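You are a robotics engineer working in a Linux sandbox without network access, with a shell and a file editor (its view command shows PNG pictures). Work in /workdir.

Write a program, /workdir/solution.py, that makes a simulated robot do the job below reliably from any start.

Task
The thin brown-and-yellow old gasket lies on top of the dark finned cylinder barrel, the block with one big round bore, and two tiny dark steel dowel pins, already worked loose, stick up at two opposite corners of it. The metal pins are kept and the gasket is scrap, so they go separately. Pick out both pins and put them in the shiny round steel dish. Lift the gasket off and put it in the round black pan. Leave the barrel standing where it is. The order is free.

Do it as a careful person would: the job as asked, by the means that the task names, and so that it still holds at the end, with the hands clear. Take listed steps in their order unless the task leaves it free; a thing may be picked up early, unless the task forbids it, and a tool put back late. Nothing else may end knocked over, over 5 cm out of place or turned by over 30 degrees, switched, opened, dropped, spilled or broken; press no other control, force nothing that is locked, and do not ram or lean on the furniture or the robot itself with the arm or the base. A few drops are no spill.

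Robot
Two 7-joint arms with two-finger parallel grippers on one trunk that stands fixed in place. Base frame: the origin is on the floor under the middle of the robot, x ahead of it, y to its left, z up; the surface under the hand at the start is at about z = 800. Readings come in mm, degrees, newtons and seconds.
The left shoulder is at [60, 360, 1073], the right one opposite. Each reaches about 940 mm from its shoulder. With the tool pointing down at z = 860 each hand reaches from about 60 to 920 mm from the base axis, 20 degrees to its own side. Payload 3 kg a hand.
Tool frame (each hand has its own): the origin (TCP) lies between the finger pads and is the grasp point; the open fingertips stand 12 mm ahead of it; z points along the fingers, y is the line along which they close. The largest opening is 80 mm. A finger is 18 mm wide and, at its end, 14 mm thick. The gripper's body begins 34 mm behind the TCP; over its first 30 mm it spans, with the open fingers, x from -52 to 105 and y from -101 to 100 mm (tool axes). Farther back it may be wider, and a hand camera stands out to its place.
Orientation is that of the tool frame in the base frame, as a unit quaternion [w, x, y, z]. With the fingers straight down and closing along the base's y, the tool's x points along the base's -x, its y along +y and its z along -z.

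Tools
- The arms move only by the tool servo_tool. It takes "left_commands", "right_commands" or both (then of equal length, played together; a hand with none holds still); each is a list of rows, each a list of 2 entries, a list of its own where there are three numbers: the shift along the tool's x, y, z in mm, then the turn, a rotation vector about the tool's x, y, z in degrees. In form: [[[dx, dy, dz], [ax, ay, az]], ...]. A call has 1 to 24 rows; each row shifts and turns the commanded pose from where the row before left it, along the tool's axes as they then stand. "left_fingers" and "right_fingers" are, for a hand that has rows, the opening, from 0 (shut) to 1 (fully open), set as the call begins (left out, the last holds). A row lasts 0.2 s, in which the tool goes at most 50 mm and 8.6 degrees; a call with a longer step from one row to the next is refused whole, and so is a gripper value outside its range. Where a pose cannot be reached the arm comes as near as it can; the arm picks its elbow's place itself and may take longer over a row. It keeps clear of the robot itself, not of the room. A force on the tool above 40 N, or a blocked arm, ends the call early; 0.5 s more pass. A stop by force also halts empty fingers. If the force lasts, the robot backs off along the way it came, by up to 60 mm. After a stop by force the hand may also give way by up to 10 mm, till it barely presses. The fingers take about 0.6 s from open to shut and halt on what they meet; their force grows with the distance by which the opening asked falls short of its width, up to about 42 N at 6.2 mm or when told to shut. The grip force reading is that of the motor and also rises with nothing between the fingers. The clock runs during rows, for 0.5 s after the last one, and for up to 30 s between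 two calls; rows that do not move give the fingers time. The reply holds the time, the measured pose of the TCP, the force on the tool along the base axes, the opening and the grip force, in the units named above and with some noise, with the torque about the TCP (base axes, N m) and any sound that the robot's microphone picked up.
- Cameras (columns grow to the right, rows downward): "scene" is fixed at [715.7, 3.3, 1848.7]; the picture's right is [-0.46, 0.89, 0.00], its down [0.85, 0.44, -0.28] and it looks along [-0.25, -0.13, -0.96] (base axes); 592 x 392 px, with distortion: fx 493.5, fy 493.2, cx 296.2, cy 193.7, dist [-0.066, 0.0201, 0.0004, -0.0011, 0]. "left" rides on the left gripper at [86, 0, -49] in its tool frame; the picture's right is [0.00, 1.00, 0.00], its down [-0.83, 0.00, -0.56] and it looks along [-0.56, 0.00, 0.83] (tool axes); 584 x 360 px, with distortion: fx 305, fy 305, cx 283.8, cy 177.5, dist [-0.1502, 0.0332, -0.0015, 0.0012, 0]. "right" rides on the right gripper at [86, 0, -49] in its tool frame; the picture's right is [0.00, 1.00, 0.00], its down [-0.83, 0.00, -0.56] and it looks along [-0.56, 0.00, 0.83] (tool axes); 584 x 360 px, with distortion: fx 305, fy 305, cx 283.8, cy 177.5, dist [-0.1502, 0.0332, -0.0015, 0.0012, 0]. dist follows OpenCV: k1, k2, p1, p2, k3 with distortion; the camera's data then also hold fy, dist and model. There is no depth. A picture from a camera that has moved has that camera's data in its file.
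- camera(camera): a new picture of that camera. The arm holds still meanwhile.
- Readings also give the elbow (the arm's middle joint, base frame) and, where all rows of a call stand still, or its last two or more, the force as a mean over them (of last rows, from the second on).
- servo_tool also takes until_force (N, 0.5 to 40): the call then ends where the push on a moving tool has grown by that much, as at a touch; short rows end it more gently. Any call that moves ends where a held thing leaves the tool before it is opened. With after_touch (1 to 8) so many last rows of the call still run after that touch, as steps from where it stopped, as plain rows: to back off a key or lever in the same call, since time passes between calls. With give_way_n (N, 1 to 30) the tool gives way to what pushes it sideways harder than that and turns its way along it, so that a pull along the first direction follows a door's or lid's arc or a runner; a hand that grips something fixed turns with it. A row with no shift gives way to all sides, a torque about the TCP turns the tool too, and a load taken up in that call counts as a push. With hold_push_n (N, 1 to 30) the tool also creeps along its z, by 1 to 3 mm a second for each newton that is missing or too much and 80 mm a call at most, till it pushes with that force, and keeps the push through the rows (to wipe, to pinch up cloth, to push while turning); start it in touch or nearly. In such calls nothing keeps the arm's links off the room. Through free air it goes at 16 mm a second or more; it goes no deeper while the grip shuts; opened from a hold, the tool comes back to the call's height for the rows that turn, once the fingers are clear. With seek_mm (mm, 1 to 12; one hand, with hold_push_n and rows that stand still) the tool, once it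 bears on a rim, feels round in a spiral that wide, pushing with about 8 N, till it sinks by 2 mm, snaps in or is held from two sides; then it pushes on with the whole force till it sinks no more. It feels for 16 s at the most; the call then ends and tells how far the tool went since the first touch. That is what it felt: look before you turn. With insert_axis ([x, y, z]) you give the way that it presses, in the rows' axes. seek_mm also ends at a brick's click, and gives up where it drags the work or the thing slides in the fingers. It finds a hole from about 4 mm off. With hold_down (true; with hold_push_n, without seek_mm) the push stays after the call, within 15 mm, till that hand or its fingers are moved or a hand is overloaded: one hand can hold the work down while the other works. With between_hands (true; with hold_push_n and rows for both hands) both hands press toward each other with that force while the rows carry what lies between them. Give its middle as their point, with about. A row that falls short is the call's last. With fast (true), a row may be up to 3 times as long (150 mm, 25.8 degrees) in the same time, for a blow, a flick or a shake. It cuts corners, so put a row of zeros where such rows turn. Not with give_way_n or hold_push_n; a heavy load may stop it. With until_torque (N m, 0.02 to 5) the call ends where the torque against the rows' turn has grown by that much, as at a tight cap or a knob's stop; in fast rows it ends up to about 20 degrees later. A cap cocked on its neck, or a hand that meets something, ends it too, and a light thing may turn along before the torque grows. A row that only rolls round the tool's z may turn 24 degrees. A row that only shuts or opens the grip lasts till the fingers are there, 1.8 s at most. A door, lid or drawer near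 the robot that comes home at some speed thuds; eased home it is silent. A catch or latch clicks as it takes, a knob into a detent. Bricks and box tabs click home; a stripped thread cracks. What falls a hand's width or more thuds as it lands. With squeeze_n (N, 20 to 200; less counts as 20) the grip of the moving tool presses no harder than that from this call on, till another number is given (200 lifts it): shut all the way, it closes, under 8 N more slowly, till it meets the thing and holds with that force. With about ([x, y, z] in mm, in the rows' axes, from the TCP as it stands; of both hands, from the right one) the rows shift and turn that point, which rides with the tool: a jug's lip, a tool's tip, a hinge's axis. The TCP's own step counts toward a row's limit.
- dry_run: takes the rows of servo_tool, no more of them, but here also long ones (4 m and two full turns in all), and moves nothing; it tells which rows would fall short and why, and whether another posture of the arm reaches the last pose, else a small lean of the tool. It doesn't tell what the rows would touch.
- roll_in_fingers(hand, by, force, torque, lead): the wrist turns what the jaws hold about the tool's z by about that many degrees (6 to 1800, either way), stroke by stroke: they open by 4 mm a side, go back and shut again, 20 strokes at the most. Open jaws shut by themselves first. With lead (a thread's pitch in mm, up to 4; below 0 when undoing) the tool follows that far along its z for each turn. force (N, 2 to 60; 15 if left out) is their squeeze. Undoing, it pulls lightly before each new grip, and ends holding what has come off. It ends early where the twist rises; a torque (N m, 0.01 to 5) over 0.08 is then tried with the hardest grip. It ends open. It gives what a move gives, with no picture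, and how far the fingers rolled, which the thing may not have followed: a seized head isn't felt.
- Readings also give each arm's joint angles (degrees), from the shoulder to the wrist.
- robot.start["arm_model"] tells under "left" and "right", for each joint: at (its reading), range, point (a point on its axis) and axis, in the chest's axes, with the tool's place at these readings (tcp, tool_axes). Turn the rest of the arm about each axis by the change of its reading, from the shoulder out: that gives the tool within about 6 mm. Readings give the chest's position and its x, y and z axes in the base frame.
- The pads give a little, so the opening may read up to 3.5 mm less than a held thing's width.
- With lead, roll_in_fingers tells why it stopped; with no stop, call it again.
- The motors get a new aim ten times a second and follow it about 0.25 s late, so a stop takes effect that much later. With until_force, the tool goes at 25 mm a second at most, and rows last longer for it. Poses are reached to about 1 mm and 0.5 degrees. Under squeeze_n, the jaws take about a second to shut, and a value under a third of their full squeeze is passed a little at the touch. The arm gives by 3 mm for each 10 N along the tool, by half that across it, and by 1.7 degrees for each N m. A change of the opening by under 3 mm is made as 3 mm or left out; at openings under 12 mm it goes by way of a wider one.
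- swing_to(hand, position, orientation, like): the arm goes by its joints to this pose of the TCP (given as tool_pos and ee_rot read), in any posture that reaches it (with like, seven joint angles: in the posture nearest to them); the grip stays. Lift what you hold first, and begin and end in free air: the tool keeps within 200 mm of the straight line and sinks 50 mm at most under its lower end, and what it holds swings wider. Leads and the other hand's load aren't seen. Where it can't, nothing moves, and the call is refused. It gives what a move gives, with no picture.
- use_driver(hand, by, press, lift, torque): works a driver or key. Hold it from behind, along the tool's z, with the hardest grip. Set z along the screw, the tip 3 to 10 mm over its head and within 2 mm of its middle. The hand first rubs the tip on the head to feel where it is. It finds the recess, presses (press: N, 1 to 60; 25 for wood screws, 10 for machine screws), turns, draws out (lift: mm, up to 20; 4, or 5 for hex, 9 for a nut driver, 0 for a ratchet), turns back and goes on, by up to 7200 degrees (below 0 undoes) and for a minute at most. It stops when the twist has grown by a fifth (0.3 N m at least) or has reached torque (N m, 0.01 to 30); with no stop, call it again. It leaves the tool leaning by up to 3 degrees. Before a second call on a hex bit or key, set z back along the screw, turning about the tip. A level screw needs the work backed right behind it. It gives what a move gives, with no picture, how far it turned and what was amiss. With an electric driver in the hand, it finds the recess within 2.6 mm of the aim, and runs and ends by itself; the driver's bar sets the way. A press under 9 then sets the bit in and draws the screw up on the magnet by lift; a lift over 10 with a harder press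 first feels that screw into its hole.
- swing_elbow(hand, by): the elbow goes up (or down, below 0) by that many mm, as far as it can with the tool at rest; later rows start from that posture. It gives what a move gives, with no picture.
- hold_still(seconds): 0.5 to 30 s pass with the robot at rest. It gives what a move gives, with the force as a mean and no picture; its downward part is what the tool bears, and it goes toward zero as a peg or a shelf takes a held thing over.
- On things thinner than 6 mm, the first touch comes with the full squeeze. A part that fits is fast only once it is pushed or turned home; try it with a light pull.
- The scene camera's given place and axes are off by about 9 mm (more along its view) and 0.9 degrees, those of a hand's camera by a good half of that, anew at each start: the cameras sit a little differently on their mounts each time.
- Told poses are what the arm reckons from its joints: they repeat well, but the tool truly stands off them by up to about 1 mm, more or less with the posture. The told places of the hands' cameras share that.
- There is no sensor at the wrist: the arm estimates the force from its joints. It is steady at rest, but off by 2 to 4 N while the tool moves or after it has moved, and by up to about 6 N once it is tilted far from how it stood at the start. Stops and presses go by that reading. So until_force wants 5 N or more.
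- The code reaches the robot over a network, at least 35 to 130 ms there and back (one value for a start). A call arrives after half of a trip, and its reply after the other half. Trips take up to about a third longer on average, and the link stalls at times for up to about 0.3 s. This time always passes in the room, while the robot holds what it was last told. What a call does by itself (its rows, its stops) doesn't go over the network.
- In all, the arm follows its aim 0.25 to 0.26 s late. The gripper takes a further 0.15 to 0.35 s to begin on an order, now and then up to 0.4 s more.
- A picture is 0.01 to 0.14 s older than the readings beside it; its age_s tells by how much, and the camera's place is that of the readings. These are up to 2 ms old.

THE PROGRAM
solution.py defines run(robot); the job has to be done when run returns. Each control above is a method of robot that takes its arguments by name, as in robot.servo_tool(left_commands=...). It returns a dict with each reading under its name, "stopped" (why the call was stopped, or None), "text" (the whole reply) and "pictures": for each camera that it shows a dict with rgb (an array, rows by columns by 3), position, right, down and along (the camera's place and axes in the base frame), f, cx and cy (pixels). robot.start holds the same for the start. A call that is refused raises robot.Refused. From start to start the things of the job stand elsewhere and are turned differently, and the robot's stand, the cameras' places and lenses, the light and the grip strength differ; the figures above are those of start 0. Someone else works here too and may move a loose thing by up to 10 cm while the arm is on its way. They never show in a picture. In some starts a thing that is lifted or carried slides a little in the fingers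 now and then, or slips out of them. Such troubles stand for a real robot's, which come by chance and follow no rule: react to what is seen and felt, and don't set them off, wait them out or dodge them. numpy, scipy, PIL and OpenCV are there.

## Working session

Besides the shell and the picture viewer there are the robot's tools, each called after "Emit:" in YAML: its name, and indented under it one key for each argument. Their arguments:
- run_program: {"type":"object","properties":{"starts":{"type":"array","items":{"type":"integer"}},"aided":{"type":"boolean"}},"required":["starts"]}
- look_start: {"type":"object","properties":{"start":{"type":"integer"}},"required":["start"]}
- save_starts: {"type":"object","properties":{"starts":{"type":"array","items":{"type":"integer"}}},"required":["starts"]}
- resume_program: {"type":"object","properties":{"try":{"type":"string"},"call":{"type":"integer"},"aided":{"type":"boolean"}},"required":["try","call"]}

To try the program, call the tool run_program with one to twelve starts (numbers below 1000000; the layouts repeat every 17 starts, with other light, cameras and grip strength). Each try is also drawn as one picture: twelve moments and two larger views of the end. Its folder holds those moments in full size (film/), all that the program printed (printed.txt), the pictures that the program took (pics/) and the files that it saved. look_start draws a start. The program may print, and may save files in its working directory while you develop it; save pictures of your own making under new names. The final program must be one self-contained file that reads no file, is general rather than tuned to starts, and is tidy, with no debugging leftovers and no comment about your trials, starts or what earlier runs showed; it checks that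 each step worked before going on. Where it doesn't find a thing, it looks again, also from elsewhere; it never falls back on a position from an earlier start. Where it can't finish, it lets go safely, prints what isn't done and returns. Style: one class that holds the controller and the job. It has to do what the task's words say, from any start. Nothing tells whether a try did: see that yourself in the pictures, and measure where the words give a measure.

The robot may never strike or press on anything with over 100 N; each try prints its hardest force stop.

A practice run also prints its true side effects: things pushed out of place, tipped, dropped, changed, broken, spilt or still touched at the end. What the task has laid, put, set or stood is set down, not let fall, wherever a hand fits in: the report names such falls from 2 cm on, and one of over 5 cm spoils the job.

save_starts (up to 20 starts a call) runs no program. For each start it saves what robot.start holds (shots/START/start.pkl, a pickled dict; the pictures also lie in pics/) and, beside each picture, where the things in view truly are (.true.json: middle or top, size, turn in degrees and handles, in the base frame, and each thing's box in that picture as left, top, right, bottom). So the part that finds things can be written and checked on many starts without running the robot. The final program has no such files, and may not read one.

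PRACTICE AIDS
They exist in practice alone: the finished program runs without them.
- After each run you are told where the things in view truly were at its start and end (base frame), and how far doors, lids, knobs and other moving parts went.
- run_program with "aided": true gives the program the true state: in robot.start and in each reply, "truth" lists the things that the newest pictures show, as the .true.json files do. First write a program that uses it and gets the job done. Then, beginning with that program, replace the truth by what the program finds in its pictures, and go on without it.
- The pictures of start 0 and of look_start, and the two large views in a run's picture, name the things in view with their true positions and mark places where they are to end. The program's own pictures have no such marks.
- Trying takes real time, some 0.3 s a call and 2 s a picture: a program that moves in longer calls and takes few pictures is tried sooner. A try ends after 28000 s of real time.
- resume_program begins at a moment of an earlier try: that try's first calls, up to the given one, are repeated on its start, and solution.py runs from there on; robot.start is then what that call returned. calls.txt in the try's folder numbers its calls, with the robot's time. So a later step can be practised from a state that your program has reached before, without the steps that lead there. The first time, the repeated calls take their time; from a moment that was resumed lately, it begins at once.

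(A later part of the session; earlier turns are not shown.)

```bash
cd /workdir; ls; wc -l src/*; cat dev/build.sh; cat src/a_head.py src/b_motion.py
```

```text
dev
pics
runs
shots
solution.py
src
start0
v.png
   67 src/a_head.py
  208 src/b_motion.py
  207 src/c_vision.py
   86 src/c_w_pins.py
  126 src/d_look.py
  181 src/e_pins.py
  242 src/f_gasket.py
 1117 total
#!/bin/bash
# usage: build.sh [extra dev files]
cd /workdir; cat src/[a-z]_*.py "$@" > solution.py; python3 -m pyflakes solution.py 2>/dev/null; python3 -c "import ast;ast.parse(open('solution.py').read())"; wc -l solution.py
"""Takes two dowel pins and a gasket off a cylinder barrel: pins to the steel dish, gasket to the black pan.

Lengths are in mm and angles in degrees, in the base frame unless said otherwise. The gasket's own
frame has its origin in the middle of the bore and its first axis toward the chain tunnel; a pose of
the gasket is (x, y, z of its upper face, turn). An edge is (its outward heading, its offset that way).
"""
from contextlib import suppress
from itertools import islice, product

import cv2
import numpy as np
from scipy.ndimage import gaussian_filter1d, maximum_filter
from scipy.optimize import least_squares
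from scipy.signal import fftconvolve
from scipy.spatial.transform import Rotation, Slerp

TABLE = 800.0
BARREL_HEIGHT = 88.0
BARREL_BOX = ((-45.5, -56.0), (59.5, 52.0))
PIN_RADIUS, PIN_LENGTH = 4.0, 14.0
# Radius of the rim, its height, radius of the floor, its height.
VESSELS = {"dish": (74.5, 41.0, 63.0, 14.0), "pan": (74.5, 53.0, 60.0, 4.0)}

# The gasket's silver ring and its yellow beads: round ones as (u, v, radius), the others as lines.
RING_RADIUS = 26.4
ROUND_BEADS = ((24, 26.5, 5.2), (24, -26.5, 5.2), (-24, 26.5, 5.2), (-24, -26.5, 5.2), (22, -41.1, 7))
LINE_BEADS = (
    ((13, -45.6), (10.3, -41.3), (8.4, -35.7), (1.6, -31.8), (-9.5, -31.4), (-18.4, -32.3), (-25, -34.7),
     (-30, -34.2), (-33, -31.7), (-35, -27.4), (-34.8, -23.3), (-33.2, -18.4), (-30.9, -15.2), (-29.4, -6.4),
     (-29.3, 6.5), (-30.2, 14.5), (-33.5, 20.7), (-34.5, 26.6), (-33.7, 30.4), (-30.5, 33.6), (-25.2, 34),
     (-14.5, 31.6), (1.5, 31.2), (10.4, 32.2), (27.4, 38.1), (37.4, 39.1), (49.4, 39)),
    ((57.3, 14.4), (58.5, 9.6), (62.6, 6.7), (64.1, 4), (64.4, -0.9), (62.6, -4.4), (59, -7.7), (57.2, -13)),
    ((50, -36), (38.3, -36.1), (34.5, -34.7), (33.1, -32), (33, 31.1), (34, 33.9), (36.6, 35.6), (50, 36)),
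)
# What is alike on both faces: one half of the outline, the holes, and the lobes that the fingers can take.
HALF_OUTLINE = (((-30.3, 0), (-31, 14), (-36, 24), (-35, 31.5), (-30, 35.5), (-25, 35.5), (-14, 32.5), (4, 32.5)),
                ((35, 39.5), (51, 39.5), (58, 32), (58.5, 12), (66, 2)),
                ((35, 0), (35, 31), (37, 33.5), (50, 33.5), (52.5, 31), (52.5, 0)))
HOLES = ((0, 0, 27.7), (24, 26.5, 3.8), (24, -26.5, 3.8), (-24, 26.5, 3.8), (-24, -26.5, 3.8))
GASKET_LOBES = ((-26, 25), (-26, -25), (40, 30), (40, -30), (55, 0))
GASKET_MIDDLE, GASKET_RADIUS, GASKET_THICKNESS = np.array([11.5, -1.5]), 57.0, 1.2

SIDE = {"left": 1, "right": -1}
SHOULDER = np.array([60.0, 360.0, 1073.0])
PLATE_FRONT, PLATE_TOP = 165.0, 740.0  # the plate that the arms stand on
PARKED = np.array([420.0, 470.0, 1150.0])
CAMERA_AT, CAMERA_ALONG = np.array([86.0, 0.0, -49.0]), np.array([-0.5623, 0.0, 0.8269])
FINGER_TIP = 12.7
FULL_OPENING, PIN_OPENING, GASKET_OPENING, DRAG_OPENING = 80.0, 26.0, 30.0, 40.0
# Parts of the hand as (half width along y, outline in x and z): body, wrist, side box, camera on its stalk.
HAND_PARTS = ((101, ((-32, -100), (-22, -34), (22, -34), (32, -100))),
              (46, ((-46, -150), (-46, -100), (46, -100), (46, -150))),
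              (19, ((-53, -78), (-53, -39), (-22, -39))),
              (16, ((30, -83), (73, -61), (73, -53), (96, -37), (107, -55), (85, -72))))
FINGER_OUTLINE = ((0, -5), (0, FINGER_TIP), (14, FINGER_TIP), (14, -5), (27, -34))
# Joint angles that tell the arm's postures apart: one for pointing down, three for pointing ahead.
DOWN_POSTURE = [0, -20, 0, 125, 0, 70, 0]
AHEAD_POSTURES = ([45, 20, -10, 125, -120, 35, 55], [-53, -67, 106, 160, -6, -25, 0], [-20, 20, 10, 125, 120, 35, -130])
TRAVEL_HEIGHT, SWING_HEIGHT = TABLE + 115, TABLE + 280

# Where to look for things, as (x, y, distance), and from which sides to look closely, as (inward yaw, pitch).
SURVEY = ((700, -40, 400), (680, -330, 460), (560, 250, 380), (450, -300, 360), (500, -10, 320), (700, 80, 320),
          (480, 420, 360), (720, -140, 300), (740, 400, 400), (620, -560, 380), (400, 150, 320))
VIEWS = ((-50, 22), (0, 0), (80, 0), (35, 15), (-40, 0), (40, -15), (0, -20), (-40, -20))

UP = np.array([0.0, 0.0, 1.0])
STILL = [[0, 0, 0], [0, 0, 0]]


class GasketJob:
    """Moves the arms, reads the pictures and does the job. A step that cannot be done raises RuntimeError."""

    def __init__(self, robot):
        self.robot, self.now = robot, robot.start
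        self.mount = {hand: np.zeros(6) for hand in SIDE}
        self.marks, self.normals = self.marks_along(((0, 0, RING_RADIUS),) + ROUND_BEADS, LINE_BEADS)
        self.on_ring = np.linalg.norm(self.marks, axis=1) < RING_RADIUS + 0.1
        self.body = np.vstack([self.prism(*part) for part in HAND_PARTS])
        self.barrel = None  # the pose of the gasket where it belongs on the barrel
        self.gasket = None
        self.vessels = {}
        self.table_edge = None
        self.standing = []  # feet of the pins that stand on the barrel
        self.in_dish = []  # places of the pins in the dish, from its middle
        self.lost_at = []  # places where a pin left the fingers, the latest first
        self.likenesses = []  # places where the gasket's marks look like a pin
        self.missed = []  # places where the fingers found no pin

    # ------------------------------------------------------------------ poses: (position, axes as columns)

    @staticmethod
    def level(heading):
        return np.array([np.cos(np.radians(heading)), np.sin(np.radians(heading)), 0.0])

    @staticmethod
    def pointing_down(yaw, pitch=0.0):
        """With no yaw the camera is on the robot's side; pitch lifts it and turns the fingers under it."""
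        return Rotation.from_euler("ZY", [yaw, 180 + pitch], degrees=True).as_matrix()

    def pointing_ahead(self, hand, heading, slope):
        """One finger above the other, sloping down along the heading, with the camera on the outer side."""
        along = np.cos(np.radians(slope)) * self.level(heading) - np.sin(np.radians(slope)) * UP
        across = SIDE[hand] * self.level(heading + 90)
        return np.column_stack([across, np.cross(along, across), along])

    @staticmethod
    def yaws(hand, yaw, period):
        """The yaws a period apart that the wrist can take, the easiest first."""
        strain = lambda angle: abs(angle + 35 * SIDE[hand])
        return sorted((angle for angle in yaw + np.arange(-360, 361, period) if strain(angle) <= 100), key=strain)

    @staticmethod
    def bearing(hand, point):
        """The heading from the hand's shoulder to a point."""
        return np.degrees(np.arctan2(point[1] - SIDE[hand] * SHOULDER[1], point[0] - SHOULDER[0]))

    def pose(self, hand):
        return (np.array(self.now[f"{hand}_tool_pos"], float),
                Rotation.from_quat(np.roll(self.now[f"{hand}_ee_rot"], -1)).as_matrix())

    # ------------------------------------------------------------------ room for the hand

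    @staticmethod
    def points_along(corners, spacing):
        corners = np.array(corners, float)
        legs = [np.linspace(a, b, int(np.linalg.norm(b - a) / spacing) + 2)[1:] for a, b in zip(corners, corners[1:])]
        return np.vstack([corners[0]] + legs)

    def prism(self, half_width, outline):
        return np.array([(x, y, z) for x, z in self.points_along(outline, 7)
                         for y in np.linspace(-half_width, half_width, half_width // 4 + 2)])

    def finger_points(self, opening):
        finger = self.prism(9, FINGER_OUTLINE)[:, (1, 0, 2)] + (0, opening / 2, 0)
        return np.vstack([finger, finger * (1, -1, 1)])

    def floor(self, name):
        """The middle of a vessel's floor."""
        return np.append(self.vessels[name][:2], TABLE + VESSELS[name][3])

    def beyond(self, edge, points):
        """How far points lie outside an edge."""
        return points[..., :2] @ self.level(edge[0])[:2] - edge[1]

    def over_barrel(self, points, margin):
        uv = self.to_gasket(self.barrel, points)
        return np.all((uv > np.array(BARREL_BOX[0]) - margin) & (uv < np.array(BARREL_BOX[1]) + margin), -1)

    def relief(self, points, margin=0.0):
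        """The height of the highest known thing within the margin of each point."""
        distance = lambda middle: np.linalg.norm(points[..., :2] - middle[:2], axis=-1)
        height = np.full(points.shape[:-1], TABLE)
        if self.table_edge is not None:
            height = np.where(self.beyond(self.table_edge, points) > margin,
                              np.where(points[..., 0] < PLATE_FRONT + margin, PLATE_TOP, 0), height)
        for name, middle in self.vessels.items():
            rim, rim_height, floor, floor_height = VESSELS[name]
            inside = TABLE + np.interp(distance(middle) + margin, (floor, rim - 3), (floor_height, rim_height))
            height = np.where(distance(middle) < rim + 2 + margin, inside, height)
        if self.barrel is not None:
            height = np.where(self.over_barrel(points, margin), self.barrel[2], height)
        for foot in self.standing:
            height = np.where(distance(foot) < PIN_RADIUS + margin, foot[2] + PIN_LENGTH, height)
        return height

    def gap(self, pose, tool_points, margin=5.0):
        """The least height of these points of the hand over the known things."""
        points = pose[0] + tool_points @ pose[1].T
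        return np.min(points[:, 2] - self.relief(points, margin))

    def has_room(self, pose, opening, tight=False):
        """Whether the fingers at most touch what is under them, and the body is clear or, if tight, does the same."""
        margin, least = (2.5, -3) if tight else (5.0, 4)
        return self.gap(pose, self.body, margin) > least and self.gap(pose, self.finger_points(opening), margin / 2) > -4

    # ------------------------------------------------------------------ moving

    def rows(self, hand, poses, step, turn):
        """Rows that lead straight from the hand's present pose through these poses."""
        rows, (position, axes) = [], self.pose(hand)
        for end, end_axes in poses:
            rotation = Rotation.from_matrix(axes.T @ end_axes).as_rotvec(degrees=True)
            count = int(np.ceil(max(np.linalg.norm(end - position) / step, np.linalg.norm(rotation) / turn, 0.01)))
            for index in range(count):
                turned = axes @ Rotation.from_rotvec(rotation * index / count, degrees=True).as_matrix()
                rows.append([((end - position) @ turned / count).tolist(), (rotation / count).tolist()])
            position, axes = end, end_axes
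        return rows

    def reaches(self, hand, poses):
        reply = self.robot.dry_run(**{f"{hand}_commands": self.rows(hand, poses, 4000, 360)})
        return "every row is in reach" in reply["text"]

    def play(self, hand, rows, opening=None, **options):
        """Plays rows until they end or the robot stops them. True if they all ran."""
        if opening is not None:
            options[f"{hand}_fingers"] = opening / FULL_OPENING
        for first in range(0, len(rows), 24):
            self.now = self.robot.servo_tool(**{f"{hand}_commands": rows[first:first + 24]}, **options)
            if self.now["stopped"]:
                return False
        return True

    def follow(self, hand, poses, step=40.0, opening=None, **options):
        """Moves through the poses. True if the hand arrived at the last one."""
        ran = self.play(hand, self.rows(hand, poses, step, 8.0), opening, **options)
        position, axes = self.pose(hand)
        askew = np.degrees(Rotation.from_matrix(axes.T @ poses[-1][1]).magnitude())
        return ran and np.linalg.norm(position - poses[-1][0]) < 5 and askew < 3

    def shift(self, hand, by, step=15.0):
        position, axes = self.pose(hand)
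        return self.follow(hand, [(position + by, axes)], step)

    def grip(self, hand, opening):
        self.play(hand, [STILL] * 4, opening, squeeze_n=20)

    def turning(self, hand, pose, count):
        """So many axes from the hand's to those of a pose. A wide turn goes by the middle of the wrist's range."""
        stages = [self.pose(hand)[1], pose[1]]
        if Rotation.from_matrix(stages[0].T @ stages[1]).magnitude() > np.radians(100):
            stages.insert(1, self.pointing_down(self.bearing(hand, pose[0])))
        return Slerp(np.linspace(0, 1, len(stages)), Rotation.from_matrix(stages))(np.linspace(0, 1, count)).as_matrix()

    def safe_height(self, axes):
        """The height of the TCP at which the whole hand passes over everything on the table."""
        return TRAVEL_HEIGHT - np.min(np.vstack([self.body, self.finger_points(FULL_OPENING)]) @ axes[2])

    def way_over(self, hand, pose):
        """Poses that lead to this one at a safe height."""
        stages = zip(np.linspace(self.pose(hand)[0], pose[0], 5), self.turning(hand, pose, 5))
        return [(np.append(point[:2], max(point[2], self.safe_height(axes))), axes) for point, axes in stages] + [pose]

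    def travel(self, hand, pose, opening=None):
        """Goes to a pose over the things on the table. False, without moving, where it is out of reach."""
        way = self.way_over(hand, pose)
        return self.reaches(hand, way) and self.follow(hand, way, opening=opening)

    def swing(self, hand, pose, posture):
        """Rises, and goes by the joints to a pose high over the table. True if the arm could."""
        self.shift(hand, UP * max(SWING_HEIGHT - self.pose(hand)[0][2], 0), 30.0)
        try:
            self.now = self.robot.swing_to(hand=hand, position=pose[0].tolist(), like=posture,
                                           orientation=np.roll(Rotation.from_matrix(pose[1]).as_quat(), 1).tolist())
        except self.robot.Refused:
            return False
        return not self.now["stopped"]

    def park(self, hand):
        pose = (PARKED * (1, SIDE[hand], 1), self.pointing_down(-20 * SIDE[hand]))
        position, axes = self.pose(hand)
        if np.linalg.norm(position - pose[0]) < 20:
            return
        wrist_is_down = abs(self.now[f"{hand}_joint angles"][4]) < 60 and axes[2, 2] < -0.85
        if not (wrist_is_down and self.travel(hand, pose) or self.swing(hand, pose, DOWN_POSTURE)):
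            raise RuntimeError(f"the {hand} hand cannot get out of the way")

    def work_with(self, hand):
        self.park("left" if hand == "right" else "right")

    def lower(self, hand, position, past=0.0, ease=2.5):
        """Lowers the hand to a position, or so far past it, and eases off where it touches on the way.

        Gives whether it touched, and how far above the position it came to rest.
        """
        axes = self.pose(hand)[1]
        for _ in range(2):
            if self.follow(hand, [(position + 5 * UP, axes)], 5.0, until_force=6):
                self.follow(hand, [(position - past * UP, axes)], 1.5, until_force=5)
            touched, height = bool(self.now["stopped"]), self.pose(hand)[0][2] - position[2]
            if touched and ease:
                self.shift(hand, ease * UP)
            if height < 6:
                break
        return touched, height
```

```bash
cd /workdir; cat src/f_gasket.py
```

```text
    # ------------------------------------------------------------------ the gasket

    def holds_gasket(self, hand):
        """Whether the shut fingers stand apart by the gasket's thickness, in the mean of several readings."""
        widths = []
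        for _ in range(3):
            self.play(hand, [STILL])
            widths.append(self.now[f"{hand}_grip_width"])
        return 0.55 < np.mean(widths) < 4

    def drag_gasket(self, hand, heading, length):
        """Drags the gasket under two fingertips on its ring, and finds it again. Gives the height it was felt at."""
        way, felt = length * self.level(heading), None
        misalignment = lambda yaw: abs((yaw - heading + 90) % 180 - 90)
        for yaw, offset, tight in ((yaw, offset, tight) for tight in (False, True) for offset in (20, 0, -20)
                                   for yaw in sorted(self.yaws(hand, heading, 15), key=misalignment)):
            axes = self.pointing_down(yaw)
            position = self.gasket[:3] + FINGER_TIP * UP - np.copysign(1, axes[:, 0] @ way) * offset * axes[:, 0]
            hover, stages = (position + 25 * UP, axes), [(position + share * way, axes) for share in (0, 0.5, 1)]
            if (all(self.has_room(pose, DRAG_OPENING, tight) for pose in stages)
                    and self.reaches(hand, self.way_over(hand, hover) + stages)):
                break
        else:
            self.park(hand)
            return None
        if self.travel(hand, hover, DRAG_OPENING) and abs(self.lower(hand, position, 7, ease=0)[1]) < 6:
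            count = min(int(np.ceil(length / 1.5)), 20)
            self.play(hand, [STILL] * 4 + [[(way @ axes / count).tolist(), [0, 0, 0]]] * count, hold_push_n=9)
            felt = self.pose(hand)[0][2] - FINGER_TIP
        self.shift(hand, 40 * UP)
        if not self.see_gasket(hand, self.gasket[:3] + way / 2, 60 + length / 2):
            raise RuntimeError("the gasket is lost from sight")
        return felt

    def grip_pose(self, hand, spot, heading, slope):
        """The pose at which the fingers close on both faces of a spot, the upper one just over it."""
        axes, wedge = self.pointing_ahead(hand, heading, slope), 17 * np.tan(np.radians(slope)) + 1
        upper_tip = spot + 10.5 * self.level(heading) + 3 * UP
        return upper_tip - FINGER_TIP * axes[:, 2] - SIDE[hand] * axes[:, 1] * wedge / 2, axes

    def slide_needed(self, edge, spot, heading):
        """How far a spot of the gasket has yet to go over an edge for the lower finger to stay off that."""
        tips = spot + 10.5 * self.level(heading) + np.outer((-9, 9), self.level(heading + 90))
        return -np.min(self.beyond(edge, tips))

    def gasket_grips(self, hand, edge, gasket):
        """The lobes, headings and slopes by which the hand has room to take a gasket once it overhangs an edge."""
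        outmost = lambda lobe: self.beyond(edge, self.from_gasket(gasket, lobe))
        lobes = [lobe for lobe in GASKET_LOBES if outmost(lobe) > max(map(outmost, GASKET_LOBES)) - 6]
        for slope, askew, lobe in product((30, 40), (0, -14, 14, -28, 28, -42, 42), lobes[::SIDE[hand]]):
            heading, spot = edge[0] + 180 + askew * SIDE[hand], self.from_gasket(gasket, lobe)
            spot += self.level(edge[0]) * self.slide_needed(edge, spot, heading)
            position, axes = self.grip_pose(hand, spot, heading, slope)
            off_bearing = (SIDE[hand] * (heading - self.bearing(hand, position)) + 180) % 360 - 180
            if -70 < off_bearing < 110 and all(self.gap((position - back * self.level(heading), axes), self.body, 8.0) > 8
                                               for back in (0, 25)):
                yield lobe, heading, slope

    def slide_over(self, hand, edge, lobe, heading):
        """Drags the gasket until a lobe overhangs an edge enough. Gives where that lobe then is."""
        height = self.gasket[2]
        for _ in range(8):
            spot = self.from_gasket(self.gasket, lobe)
            needed = self.slide_needed(edge, spot, heading)
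            if needed < 2:
                return np.append(spot[:2], height)
            height = self.drag_gasket(hand, edge[0], min(needed + 1, 40)) or height
        raise RuntimeError("the gasket does not slide over the edge")

    def bring_to_table_edge(self, hand):
        """Drags the gasket round the other things to where the hand can come at the table's edge."""
        edge = self.table_edge
        goals = np.array([(0, SIDE[hand] * y, TABLE) for y in range(-100, 41, 20)])
        goals -= np.outer(self.beyond(edge, goals) + GASKET_RADIUS, self.level(edge[0]))

        def cost(way):
            path = self.points_along(way, 10)
            rubbing = sum(self.relief(path, GASKET_RADIUS + margin) > TABLE for margin in (-20, -8, 4, 16))
            astray = (self.beyond(edge, path) > 5 - GASKET_RADIUS) | (path[:, 0] > self.barrel[0] + 50)
            return (1 + rubbing ** 3 + 20 * astray)[1:] @ np.linalg.norm(np.diff(path, axis=0), axis=1)

        for _ in range(20):
            start = np.append(self.from_gasket(self.gasket, GASKET_MIDDLE)[:2], TABLE)
            if -115 < SIDE[hand] * start[1] < 55 and self.beyond(edge, start) > -GASKET_RADIUS - 15:
                return
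            corners = [[]] + [[start + radius * self.level(heading)] for radius in (40, 90, 160) for heading in range(0, 360, 15)]
            way = min(([start, *corner, goal] for corner in corners for goal in goals), key=cost)
            leg = way[1] - start
            # A folded arm digs in when it drags, so the one that is half stretched does it.
            dragger = min(SIDE, key=lambda arm: abs(np.linalg.norm((start - SHOULDER * (1, SIDE[arm], 1))[:2]) - 520))
            self.work_with(dragger)
            self.drag_gasket(dragger, np.degrees(np.arctan2(leg[1], leg[0])), min(np.linalg.norm(leg), 80))
        raise RuntimeError("the gasket cannot be brought to the table's edge")

    def line_up(self, hand, poses):
        """Swings to above the first pose in a posture from which the arm can go through all of them."""
        above = (np.append(poses[0][0][:2], SWING_HEIGHT), poses[0][1])
        return any(self.swing(hand, above, posture) and self.reaches(hand, poses) for posture in AHEAD_POSTURES)

    def pinch_gasket(self, hand, pose, heading):
        """Reaches round the overhanging edge, shuts and lifts. Lets go where it was, if nothing is felt."""
        position, axes = pose
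        before, lifted = (position - 25 * self.level(heading), axes), (position - 105 * axes[2, 2] * UP, axes)
        if not self.line_up(hand, [before, pose, lifted]):
            return False
        if (self.follow(hand, [(before[0] + 40 * UP, axes)], opening=GASKET_OPENING)
                and self.follow(hand, [before], 5.0, until_force=8)):
            self.follow(hand, [pose], 3.0, until_force=6)
            if np.linalg.norm(self.pose(hand)[0] - position) < 6:
                self.grip(hand, 0)
                self.follow(hand, [lifted], 4.0)
                if self.holds_gasket(hand):
                    return True
                self.follow(hand, [pose], 4.0, until_force=6)
                self.grip(hand, GASKET_OPENING)
            self.shift(hand, -25 * self.level(heading), 5.0)
        return False

    def take_gasket(self, hand):
        """Takes the gasket at an edge of what it lies on. Gives where its middle then is in the tool's frame."""
        if self.gasket[2] < self.barrel[2] - 20:
            self.see_table_edge(hand)
            self.bring_to_table_edge(hand)
            self.work_with(hand)
            edges = [self.table_edge]
        else:
            corners = self.from_gasket(self.barrel, BARREL_BOX)
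            edges = [(outward, np.max(corners @ self.level(outward))) for outward in self.barrel[3] + np.array([180, 90, -90, 0])]
        for attempt in range(5):
            grips = [(edge, *grip) for edge in edges for grip in self.gasket_grips(hand, edge, self.gasket)]
            if not grips:
                break
            edge, lobe, heading, slope = grips[attempt // 2 % len(grips)]
            spot = self.slide_over(hand, edge, lobe, heading)
            position, axes = self.grip_pose(hand, spot, heading, slope)
            if self.pinch_gasket(hand, (position, axes), heading):
                middle = self.from_gasket(self.gasket, GASKET_MIDDLE) - spot
                return np.array([middle @ axes[:, 0], 0, middle @ self.level(heading) + FINGER_TIP - 10.5])
            self.park(hand)
            if not self.see_gasket(hand, self.gasket):
                break
        raise RuntimeError("the gasket cannot be gripped")

    def laying_poses(self, hand, middle):
        """Poses at which the held gasket's far edge meets the pan's floor near the wall, the easiest first."""
        floor = self.floor("pan") + UP
        for slope in (54, 62, 70):
            for off_bearing in (40, 25, 55, 10, 70, -5, -20, 85, -35):
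                heading = self.bearing(hand, floor) + off_bearing * SIDE[hand]
                axes = self.pointing_ahead(hand, heading, slope)
                pose = (floor + 48 * self.level(heading) - axes @ (middle + (0, 0, GASKET_RADIUS)), axes)
                if self.has_room(pose, FULL_OPENING):
                    yield pose

    def lay_gasket(self, hand, middle):
        """Stands the gasket's far edge in the pan and lets it down over the lower finger."""
        for attempt in range(7):
            position = self.pose(hand)[0]
            high = self.barrel[2] + 10 + middle[2] + GASKET_RADIUS
            for pose in self.laying_poses(hand, middle):
                way = [(np.append(position[:2], high), self.pose(hand)[1]), (np.append(pose[0][:2], high), pose[1])]
                if self.reaches(hand, way + [pose, (pose[0] - 15 * pose[1][:, 2], pose[1])]):
                    break
            else:
                pose = next(self.laying_poses(hand, middle), None)
                if pose is None or not self.line_up(hand, [pose]):
                    break
                continue
            ready = self.follow(hand, way, 16.0) and (attempt > 3 or self.vessel_stays(hand, "pan"))
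            if not self.holds_gasket(hand):
                return
            if ready:
                self.follow(hand, [(pose[0] + 15 * UP, pose[1])], 5.0, until_force=6)
                self.follow(hand, [pose], 2.0, until_force=5)
                if np.linalg.norm(self.pose(hand)[0] - pose[0]) < 12:
                    for opening in (40.0, FULL_OPENING):
                        self.grip(hand, opening)
                    self.shift(hand, -15 * pose[1][:, 2], 3.0)
                    self.shift(hand, 90 * UP)
                    return
        raise RuntimeError("the gasket cannot be laid in the pan")

    def gasket_in_pan(self, hand):
        if not self.see_vessel(hand, "pan"):
            raise RuntimeError("the pan is gone")
        floor = self.floor("pan") + UP
        return (self.see_gasket(hand, floor, 45, slack=8)
                and np.linalg.norm(self.from_gasket(self.gasket, GASKET_MIDDLE)[:2] - floor[:2]) < 35)

    def move_gasket(self, hand):
        self.work_with(hand)
        self.see_vessel(hand, "pan")
        self.inspect_barrel(hand)
        for _ in range(4):
            self.lay_gasket(hand, self.take_gasket(hand))
            left_at = self.pose(hand)[0]
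            self.park(hand)
            if self.gasket_in_pan(hand):
                return
            if not self.seek_gasket(hand, left_at):
                break
        raise RuntimeError("the gasket is not seen in the pan")

    # ------------------------------------------------------------------ the job

    def let_go(self, hand):
        """Sets what the hand may hold down on whatever is under it, and parks the hand."""
        if 0.55 < self.now[f"{hand}_grip_width"] < PIN_LENGTH + 3:
            position, axes = self.pose(hand)
            self.follow(hand, [(np.append(position[:2], TABLE + FINGER_TIP), axes)], 4.0, until_force=6)
            self.shift(hand, 2.5 * UP)
            self.grip(hand, 40.0)
            self.shift(hand, 60 * UP)
        self.park(hand)

    def attempt(self, what, step, *arguments):
        """Does a step. Where it fails, says what is not done."""
        try:
            step(*arguments)
            return True
        except (RuntimeError, self.robot.Refused) as trouble:
            print(f"Not done: {what} ({trouble}).")
            return False

    def run(self):
        if self.attempt("the pins and the gasket are still on the barrel", self.survey):
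            dish_is_right = self.vessels["dish"][1] < self.vessels["pan"][1]
            pin_hand, gasket_hand = ("right", "left") if dish_is_right else ("left", "right")
            if self.attempt("not both pins are in the dish", self.move_pins, pin_hand):
                print("Both pins are in the dish.")
            self.attempt(f"the {pin_hand} hand is not clear", self.let_go, pin_hand)
            if self.standing:
                print("Not done: the gasket is not in the pan (a pin still stands on it).")
            elif self.attempt("the gasket is not in the pan", self.move_gasket, gasket_hand):
                print("The gasket is in the pan.")
        for hand in SIDE:
            self.attempt(f"the {hand} hand is not clear", self.let_go, hand)


def run(robot):
    GasketJob(robot).run()
```

```bash
cd /workdir; cat src/c_vision.py src/c_w_pins.py
```

```text
    # ------------------------------------------------------------------ pictures

    @staticmethod
    def prepare(picture, camera):
        """Adds a picture's grey and yellow channels and its camera's nominal axes."""
        rgb = picture["rgb"].astype(np.float32)
        left, _, right = np.linalg.svd(np.array([picture["right"], picture["down"], picture["along"]]).T)
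        balanced = rgb * (rgb.mean() / rgb.mean((0, 1)))
        return dict(picture, camera=camera, axes=left @ right, grey=rgb.mean(2),
                    yellow=balanced[..., :2].mean(2) - balanced[..., 2])

    def camera_pose(self, picture, mount=None):
        mount = self.mount[picture["camera"]] if mount is None else mount
        axes = picture["axes"]
        return picture["position"] + axes @ mount[:3], axes @ Rotation.from_rotvec(mount[3:], degrees=True).as_matrix()

    def project(self, picture, points):
        """The pixels of points, and which of them the picture shows clear of the fingers."""
        origin, axes = self.camera_pose(picture)
        local = (points - origin) @ axes
        depth = np.maximum(local[..., 2], 1.0)
        x, y = local[..., 0] / depth, local[..., 1] / depth
        k1, k2, p1, p2, k3 = picture["dist"]
        r2 = np.minimum(x * x + y * y, 4.0)
        gain = 1 + r2 * (k1 + r2 * (k2 + r2 * k3))
        column = picture["f"] * (x * gain + 2 * p1 * x * y + p2 * (r2 + 2 * x * x)) + picture["cx"]
        row = picture["fy"] * (y * gain + p1 * (r2 + 2 * y * y) + 2 * p2 * x * y) + picture["cy"]
        rows, columns = picture["grey"].shape
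        shown = (r2 < 2.5) & (column > 1) & (column < columns - 2) & (row > 1) & (row < rows - 2)
        if picture["camera"] != "scene":
            shown &= y < 0.29
        return column.astype(np.float32), row.astype(np.float32), shown

    def sample(self, picture, channel, points):
        """A channel's values at a two-dimensional array of points, and which of them are shown."""
        column, row, shown = self.project(picture, points)
        return cv2.remap(picture[channel], column, row, cv2.INTER_LINEAR, borderMode=cv2.BORDER_REPLICATE), shown

    @staticmethod
    def grid(middle, z, half, step):
        """A level square of points; rows run along x and columns along y."""
        offsets = step * np.arange(-round(half / step), round(half / step) + 1)
        x, y = np.meshgrid(middle[0] + offsets, middle[1] + offsets, indexing="ij")
        return np.stack([x, y, np.full_like(x, z)], -1)

    @staticmethod
    def edge_field(grey, shown, blur=1.0, floor=0.02):
        """Each pixel's edge as a complex number: twice its direction, and up to 1 for its clearness."""
        smooth = np.log(cv2.GaussianBlur(grey, (0, 0), blur) + 15)
        along_x, along_y = np.gradient(smooth)
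        return (along_x + 1j * along_y) ** 2 / (along_x ** 2 + along_y ** 2 + floor ** 2) * shown

    @staticmethod
    def peaks(score, spacing, least, count):
        """The indices of the highest local maxima, the best first."""
        found = np.argwhere((score == maximum_filter(score, spacing)) & (score > least))
        return sorted(map(tuple, found), key=lambda index: -score[index])[:count]

    def circle_support(self, picture, middle, z, half, step, radius):
        """For each point of a grid, how well the picture's edges bear out a level circle round it."""
        pad = step * round(radius / step + 4)
        grey, shown = self.sample(picture, "grey", self.grid(middle, z, step * round(half / step) + pad, step))
        offsets = self.grid((0, 0), 0, pad, step) @ (1, 1j, 0)
        ring = np.exp(-0.5 * ((np.abs(offsets) - radius) / (1.3 * step)) ** 2)
        ring /= ring.sum()
        support = fftconvolve(self.edge_field(grey, shown), ring * np.exp(-2j * np.angle(offsets)), "valid").real
        return support / np.maximum(fftconvolve(shown.astype(float), ring, "valid"), 0.6)

    # ------------------------------------------------------------------ finding the gasket

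    def bore_hints(self, picture, middle, half):
        """Places at the barrel's height, off the known vessels, that show a ring round something dark."""
        square = (middle, TABLE + BARREL_HEIGHT, half, 2.0)
        points = self.grid(*square)
        grey, shown = self.sample(picture, "grey", points)
        dark = cv2.blur((shown & (grey < 0.35 * np.median(grey[shown]))).astype(np.float32), (15, 15))
        score = self.circle_support(picture, *square, RING_RADIUS) * dark * (self.relief(points, 25.0) == TABLE)
        return [points[index] for index in self.peaks(score, 31, 0.42, 2)]

    @staticmethod
    def marks_along(circles, lines):
        """Points along circles and lines of the gasket, and their normals."""
        points, normals = [], []
        for u, v, radius in circles:
            angles = np.linspace(0, 2 * np.pi, int(2.5 * radius), endpoint=False)
            normals.append(np.column_stack([np.cos(angles), np.sin(angles)]))
            points.append((u, v) + radius * normals[-1])
        for line in lines:
            for start, end in zip(np.array(line[:-1]), np.array(line[1:])):
                length = np.linalg.norm(end - start)
                count = max(1, round(length / 2.5))
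                points.append(start + np.outer((np.arange(count) + 0.5) / count, end - start))
                normals.append(np.tile([end[1] - start[1], start[0] - end[0]], (count, 1)) / length)
        return np.vstack(points), np.vstack(normals)

    @staticmethod
    def from_gasket(pose, uv):
        uv = np.asarray(uv, float)
        cos, sin = np.cos(np.radians(pose[3])), np.sin(np.radians(pose[3]))
        u, v = uv[..., 0], uv[..., 1]
        return np.stack([pose[0] + cos * u - sin * v, pose[1] + sin * u + cos * v, pose[2] + 0 * u], -1)

    @staticmethod
    def to_gasket(pose, points):
        cos, sin = np.cos(np.radians(pose[3])), np.sin(np.radians(pose[3]))
        return (np.asarray(points)[..., :2] - pose[:2]) @ np.array([[cos, -sin], [sin, cos]])

    def trace_gasket(self, picture, pose, reach):
        """Seeks each mark across its line. Gives the marks found, their rays and their offsets."""
        offsets = np.arange(-reach - 3, reach + 3.01, 0.1)
        across = self.from_gasket(pose, self.marks[:, None] + offsets[:, None] * self.normals[:, None])
        yellow, shown = self.sample(picture, "yellow", across)
        grey, _ = self.sample(picture, "grey", across)
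        ridges = np.where(self.on_ring[:, None], -gaussian_filter1d(grey, 11, order=2) * 11 ** 2,
                          -gaussian_filter1d(yellow, 6, order=2) * 6 ** 2)[:, 30:-30]
        best, strength = ridges.argmax(1), ridges.max(1)
        usual = np.where(self.on_ring, np.median(strength[self.on_ring]), np.median(strength[~self.on_ring]))
        found = np.flatnonzero(shown.all(1) & (best > 0) & (best < ridges.shape[1] - 1) & (strength > 0.4 * usual))
        origin, axes = self.camera_pose(picture)
        return found, (across[found, best[found] + 30] - origin) @ axes, offsets[best[found] + 30]

    def misfit(self, picture, trace, pose, mount=None):
        """How far the traced rays pass beside the marks of a gasket at this pose."""
        found, rays, _ = trace
        origin, axes = self.camera_pose(picture, mount)
        rays = rays @ axes.T
        hits = origin + rays * ((pose[2] - origin[2]) / rays[:, 2:])
        return ((self.to_gasket(pose, hits) - self.marks[found]) * self.normals[found]).sum(1)

    def fit_gasket(self, picture, pose, z, slack):
        """Refines a rough pose. Gives it, the share of the marks that fit, and their trace."""
        for reach in (2.5, 1.5, 1.5):
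            trace = self.trace_gasket(picture, pose, reach)
            if len(trace[0]) < 40:
                return pose, 0.0, trace
            misfit = lambda p: self.misfit(picture, trace, p)
            pose = least_squares(lambda p: np.append(misfit(p), 0.3 * (p[2] - z) / (slack + 0.01)), pose,
                                 loss="soft_l1", f_scale=0.3).x
        return pose, np.sum(np.abs(misfit(pose)) < 0.6) / len(self.marks), trace

    def rings(self, picture, middle, z, half):
        """The middles of the clearest circles of the ring's size at the height z."""
        square = (middle, z, half, 1.0)
        support = self.circle_support(picture, *square, RING_RADIUS)
        return [self.grid(*square)[index] for index in self.peaks(support, 9, 0.15, 4)]

    def find_outline(self, picture, middle, z, half):
        """The pose at which the gasket's outline shows best, whichever face is up, and how clearly it does."""
        best = (None, 0.0)
        marks, normals = self.marks_along(HOLES, [np.multiply(line, (1, side)) for line in HALF_OUTLINE for side in (1, -1)])
        shifts = self.grid((0, 0), 0, 3, 1).reshape(-1, 1, 3)
        for circle in self.rings(picture, middle, z, half):
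            field = self.edge_field(*self.sample(picture, "grey", self.grid(circle, z, 75, 1.0)))
            for turn in np.arange(-180, 180, 2.0):
                rows, columns, _ = np.round(shifts + self.from_gasket((75, 75, 0, turn), marks)).astype(int).T
                across = np.angle(normals @ (1, 1j)) + np.radians(turn)
                clearness = (np.exp(-2j * across) @ field[rows, columns]).real / len(marks)
                if clearness.max() > best[1]:
                    best = (np.append(circle + shifts[clearness.argmax(), 0], turn), clearness.max())
        return best

    def find_gasket(self, picture, middle, z, half, slack=0.0):
        """The best fit of a gasket that lies level within slack of the height z: (pose, share, trace)."""
        best = (None, 0.0, None)
        origin, _ = self.camera_pose(picture)
        turns = np.arange(-180, 180, 2.0)
        beads = np.array([self.from_gasket((0, 0, 0, turn), self.marks[~self.on_ring]) for turn in turns])
        ridges = dict(picture, yellow=np.clip(picture["yellow"] - cv2.GaussianBlur(picture["yellow"], (0, 0), 3), -4, 4))
        for circle in self.rings(picture, middle, z, half):
            centres = [circle + shift + rise * (origin - circle) / (origin[2] - z)
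                       for shift in self.grid((0, 0), 0, 1.5, 1.5).reshape(-1, 3)
                       for rise in np.unique(slack * np.linspace(-1, 1, 7))]
            scores = np.array([np.mean(np.prod(self.sample(ridges, "yellow", centre + beads), 0), 1) for centre in centres])
            centre, turn = np.unravel_index(scores.argmax(), scores.shape)
            best = max(best, self.fit_gasket(picture, np.append(centres[centre], turns[turn]), z, slack), key=lambda fit: fit[1])
            if best[1] > 0.65:
                break
        return best

    def spot_gasket(self, picture, middle, z, half, slack=0.0):
        """The gasket's pose and how well it fits. Off the barrel it may lie face down, so its outline counts too."""
        fits = [self.find_gasket(picture, middle, z, half, slack)[:2]]
        if z < TABLE + 20:
            fits.append(self.find_outline(picture, middle, z, half))
        return max(fits, key=lambda fit: fit[1])

    def calibrate(self, pictures, fits):
        """Corrects one camera's mount by its several views of the gasket, and gives the gasket's pose.

        Each view may be off by itself, as the arm's reckoning is. Also gives the worst view's share of
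        fitting marks, which is low where the gasket moved between the views.
        """
        camera, traces = pictures[0]["camera"], [fit[2] for fit in fits]
        spread = np.concatenate([[3.5, 3.5, 7, 0.35, 0.35, 0.35], np.tile([0.4, 0.4, 0.4, 0.1], len(fits))])
        guess = np.concatenate([fits[0][0], self.mount[camera], np.zeros(4 * len(fits))])

        def errors(p):
            misfits = np.concatenate([self.misfit(picture, trace, p[:4] + own, p[4:10])
                                      for picture, trace, own in zip(pictures, traces, p[10:].reshape(-1, 4))])
            return np.append(2 * misfits / (1 + (misfits / 0.3) ** 2) ** 0.35, p[4:] / spread)

        for _ in range(2):
            guess = least_squares(errors, guess).x
            self.mount[camera] = guess[4:10]
            traces = [self.trace_gasket(picture, guess[:4], 2.0) for picture in pictures]
        return guess[:4], min(np.sum(np.abs(trace[2]) < 1.2) / len(self.marks) for trace in traces)

    # ------------------------------------------------------------------ finding vessels, edges and pins

    def find_vessel(self, picture, name, middle, half):
        """The middle of the dish's or the pan's rim, or None: rim and floor show, with light or dark between."""
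        rim, height, floor, floor_height = VESSELS[name]
        support = (self.circle_support(picture, middle, TABLE + height, half, 2.0, rim)
                   + self.circle_support(picture, middle, TABLE + floor_height, half, 2.0, floor))
        spokes = np.array([self.level(heading) for heading in range(0, 360, 5)])
        for index in self.peaks(support, 61, 0.85 if name == "dish" else 1.1, 4):
            centre = self.grid(middle, TABLE + height, half, 2.0)[index]
            inside, inside_shown = self.sample(picture, "grey", centre + np.arange(5, 71, 3.0)[:, None, None] * spokes)
            outside, outside_shown = self.sample(picture, "grey", centre + np.arange(85, 125, 4.0)[:, None, None] * spokes)
            if inside_shown.mean() > 0.2 and outside_shown.mean() > 0.1:
                lightness = np.median(inside[inside_shown]) / np.median(outside[outside_shown])
                if lightness > 0.75 if name == "dish" else lightness < 0.55:
                    return centre
        return None

    def find_table_edge(self, pictures, middle, half):
        """The straight edge across the robot's front that all views show at the table's height, and how clearly."""
        best = (None, 0.0)
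        for outward in np.arange(174, 186.1, 0.5):
            points = self.from_gasket((*middle[:2], TABLE, outward), self.grid((0, 0), 0, half, 1.0))
            clearness = []
            for picture in pictures:
                grey, shown = self.sample(picture, "grey", points)
                slope = gaussian_filter1d(np.log(grey + 15), 1.2, 0, order=1)
                line = np.abs(np.sum(shown * slope / np.hypot(slope, 0.01), 1)) / np.maximum(shown.sum(1), 0.6 * half)
                clearness.append(gaussian_filter1d(line, 1.5))
            score = np.min(clearness, 0)
            best = max(best, ((outward, points[score.argmax(), 0] @ self.level(outward)), score.max()), key=lambda fit: fit[1])
        return best

    def sample_in_sight(self, picture, points):
        """The grey values at a grid of points, and which of them show past the barrel and the vessels."""
        grey, shown = self.sample(picture, "grey", points)
        origin, _ = self.camera_pose(picture)
        coarse = points[::4, ::4, None]
        rays = coarse + (origin - coarse) * np.arange(0, BARREL_HEIGHT, 5)[:, None] / (origin[2] - coarse[..., 2:])
        clear = np.all(self.relief(rays, 4.0) < rays[..., 2], -1)
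        return grey, shown & np.kron(clear, np.ones((4, 4), bool))[:len(points), :len(points)]

    def standing_scores(self, picture, points, step):
        """How much each point looks like a pin's upper end: a dark hole in a ring that is lighter all round."""
        grey, shown = self.sample_in_sight(picture, points)
        grey = np.log(grey + 10)
        hole = cv2.GaussianBlur(grey, (0, 0), 1.2 / step)
        ring = cv2.GaussianBlur(cv2.dilate(grey, np.ones((3, 3))), (0, 0), 0.5 / step)
        shifts = np.round(3.5 / step * np.exp(2j * np.pi * np.arange(12) / 12))
        rises = np.sort([np.roll(ring, (int(shift.real), int(shift.imag)), (0, 1)) for shift in shifts], 0) - hole
        return np.where(shown, np.arcsinh(rises[1] / 0.25), np.nan)

    def lying_scores(self, picture, points, step, turns):
        """For each turn, how much each point looks like a lying pin: stripes that stop at two ends."""
        grey, shown = self.sample_in_sight(picture, points)
        field = self.edge_field(grey, shown, 1.0, 0.03)
        offsets = self.grid((0, 0), 0, 16, step)
        scores = []
        for turn in turns:
            along, across = np.abs(self.to_gasket(np.array([0, 0, 0, turn]), offsets)).transpose(2, 0, 1)
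            lengthwise = -(field * np.exp(-2j * np.radians(turn))).real
            body, ends = (along < 6) & (across < 4.5), (np.abs(along - 7) < 1.1) & (across < 3)
            beyond, beside = (np.abs(along - 12) < 3) & (across < 4.5), (along < 6) & (np.abs(across - 8) < 2)
            mean = lambda image, zone: cv2.filter2D(image.astype(np.float32), -1, zone / zone.sum())
            scores.append(mean(lengthwise, body) - 0.5 * mean(lengthwise, ends)
                          - 0.6 * mean(np.maximum(lengthwise, 0), beyond) - 0.4 * mean(np.maximum(lengthwise, 0), beside))
        return np.where(shown, np.array(scores) / 0.35, np.nan)

    def find_pins(self, pictures, middle, z, half):
        """Pins on a surface at the height z, as (score, foot, turn): the turn is None where one stands.

        A score of 1 is a clear pin. It counts the mean and the worst of the views that show the place.
        """
        def agreed(scores):
            scores = np.ma.masked_invalid(scores)
            enough = scores.count(0) >= min(2, len(pictures))
            return np.where(enough, ((scores.mean(0) + scores.min(0)) / 2).filled(0), 0)

        step, turns = 0.5, np.arange(0, 180, 15)
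        feet = self.grid(middle, z, half + 16, step)
        standing = agreed([self.standing_scores(picture, feet + PIN_LENGTH * UP, step) for picture in pictures])
        lying = agreed([self.lying_scores(picture, feet + PIN_RADIUS * UP, step, turns) for picture in pictures])
        score = np.maximum(standing, lying.max(0)) * (np.abs(feet - feet.mean((0, 1))).max(2) <= half)
        return [(score[index], feet[index], None if standing[index] >= score[index] else turns[lying[(slice(None),) + index].argmax()])
                for index in self.peaks(score, int(17 / step), 0.3, 8)]
```

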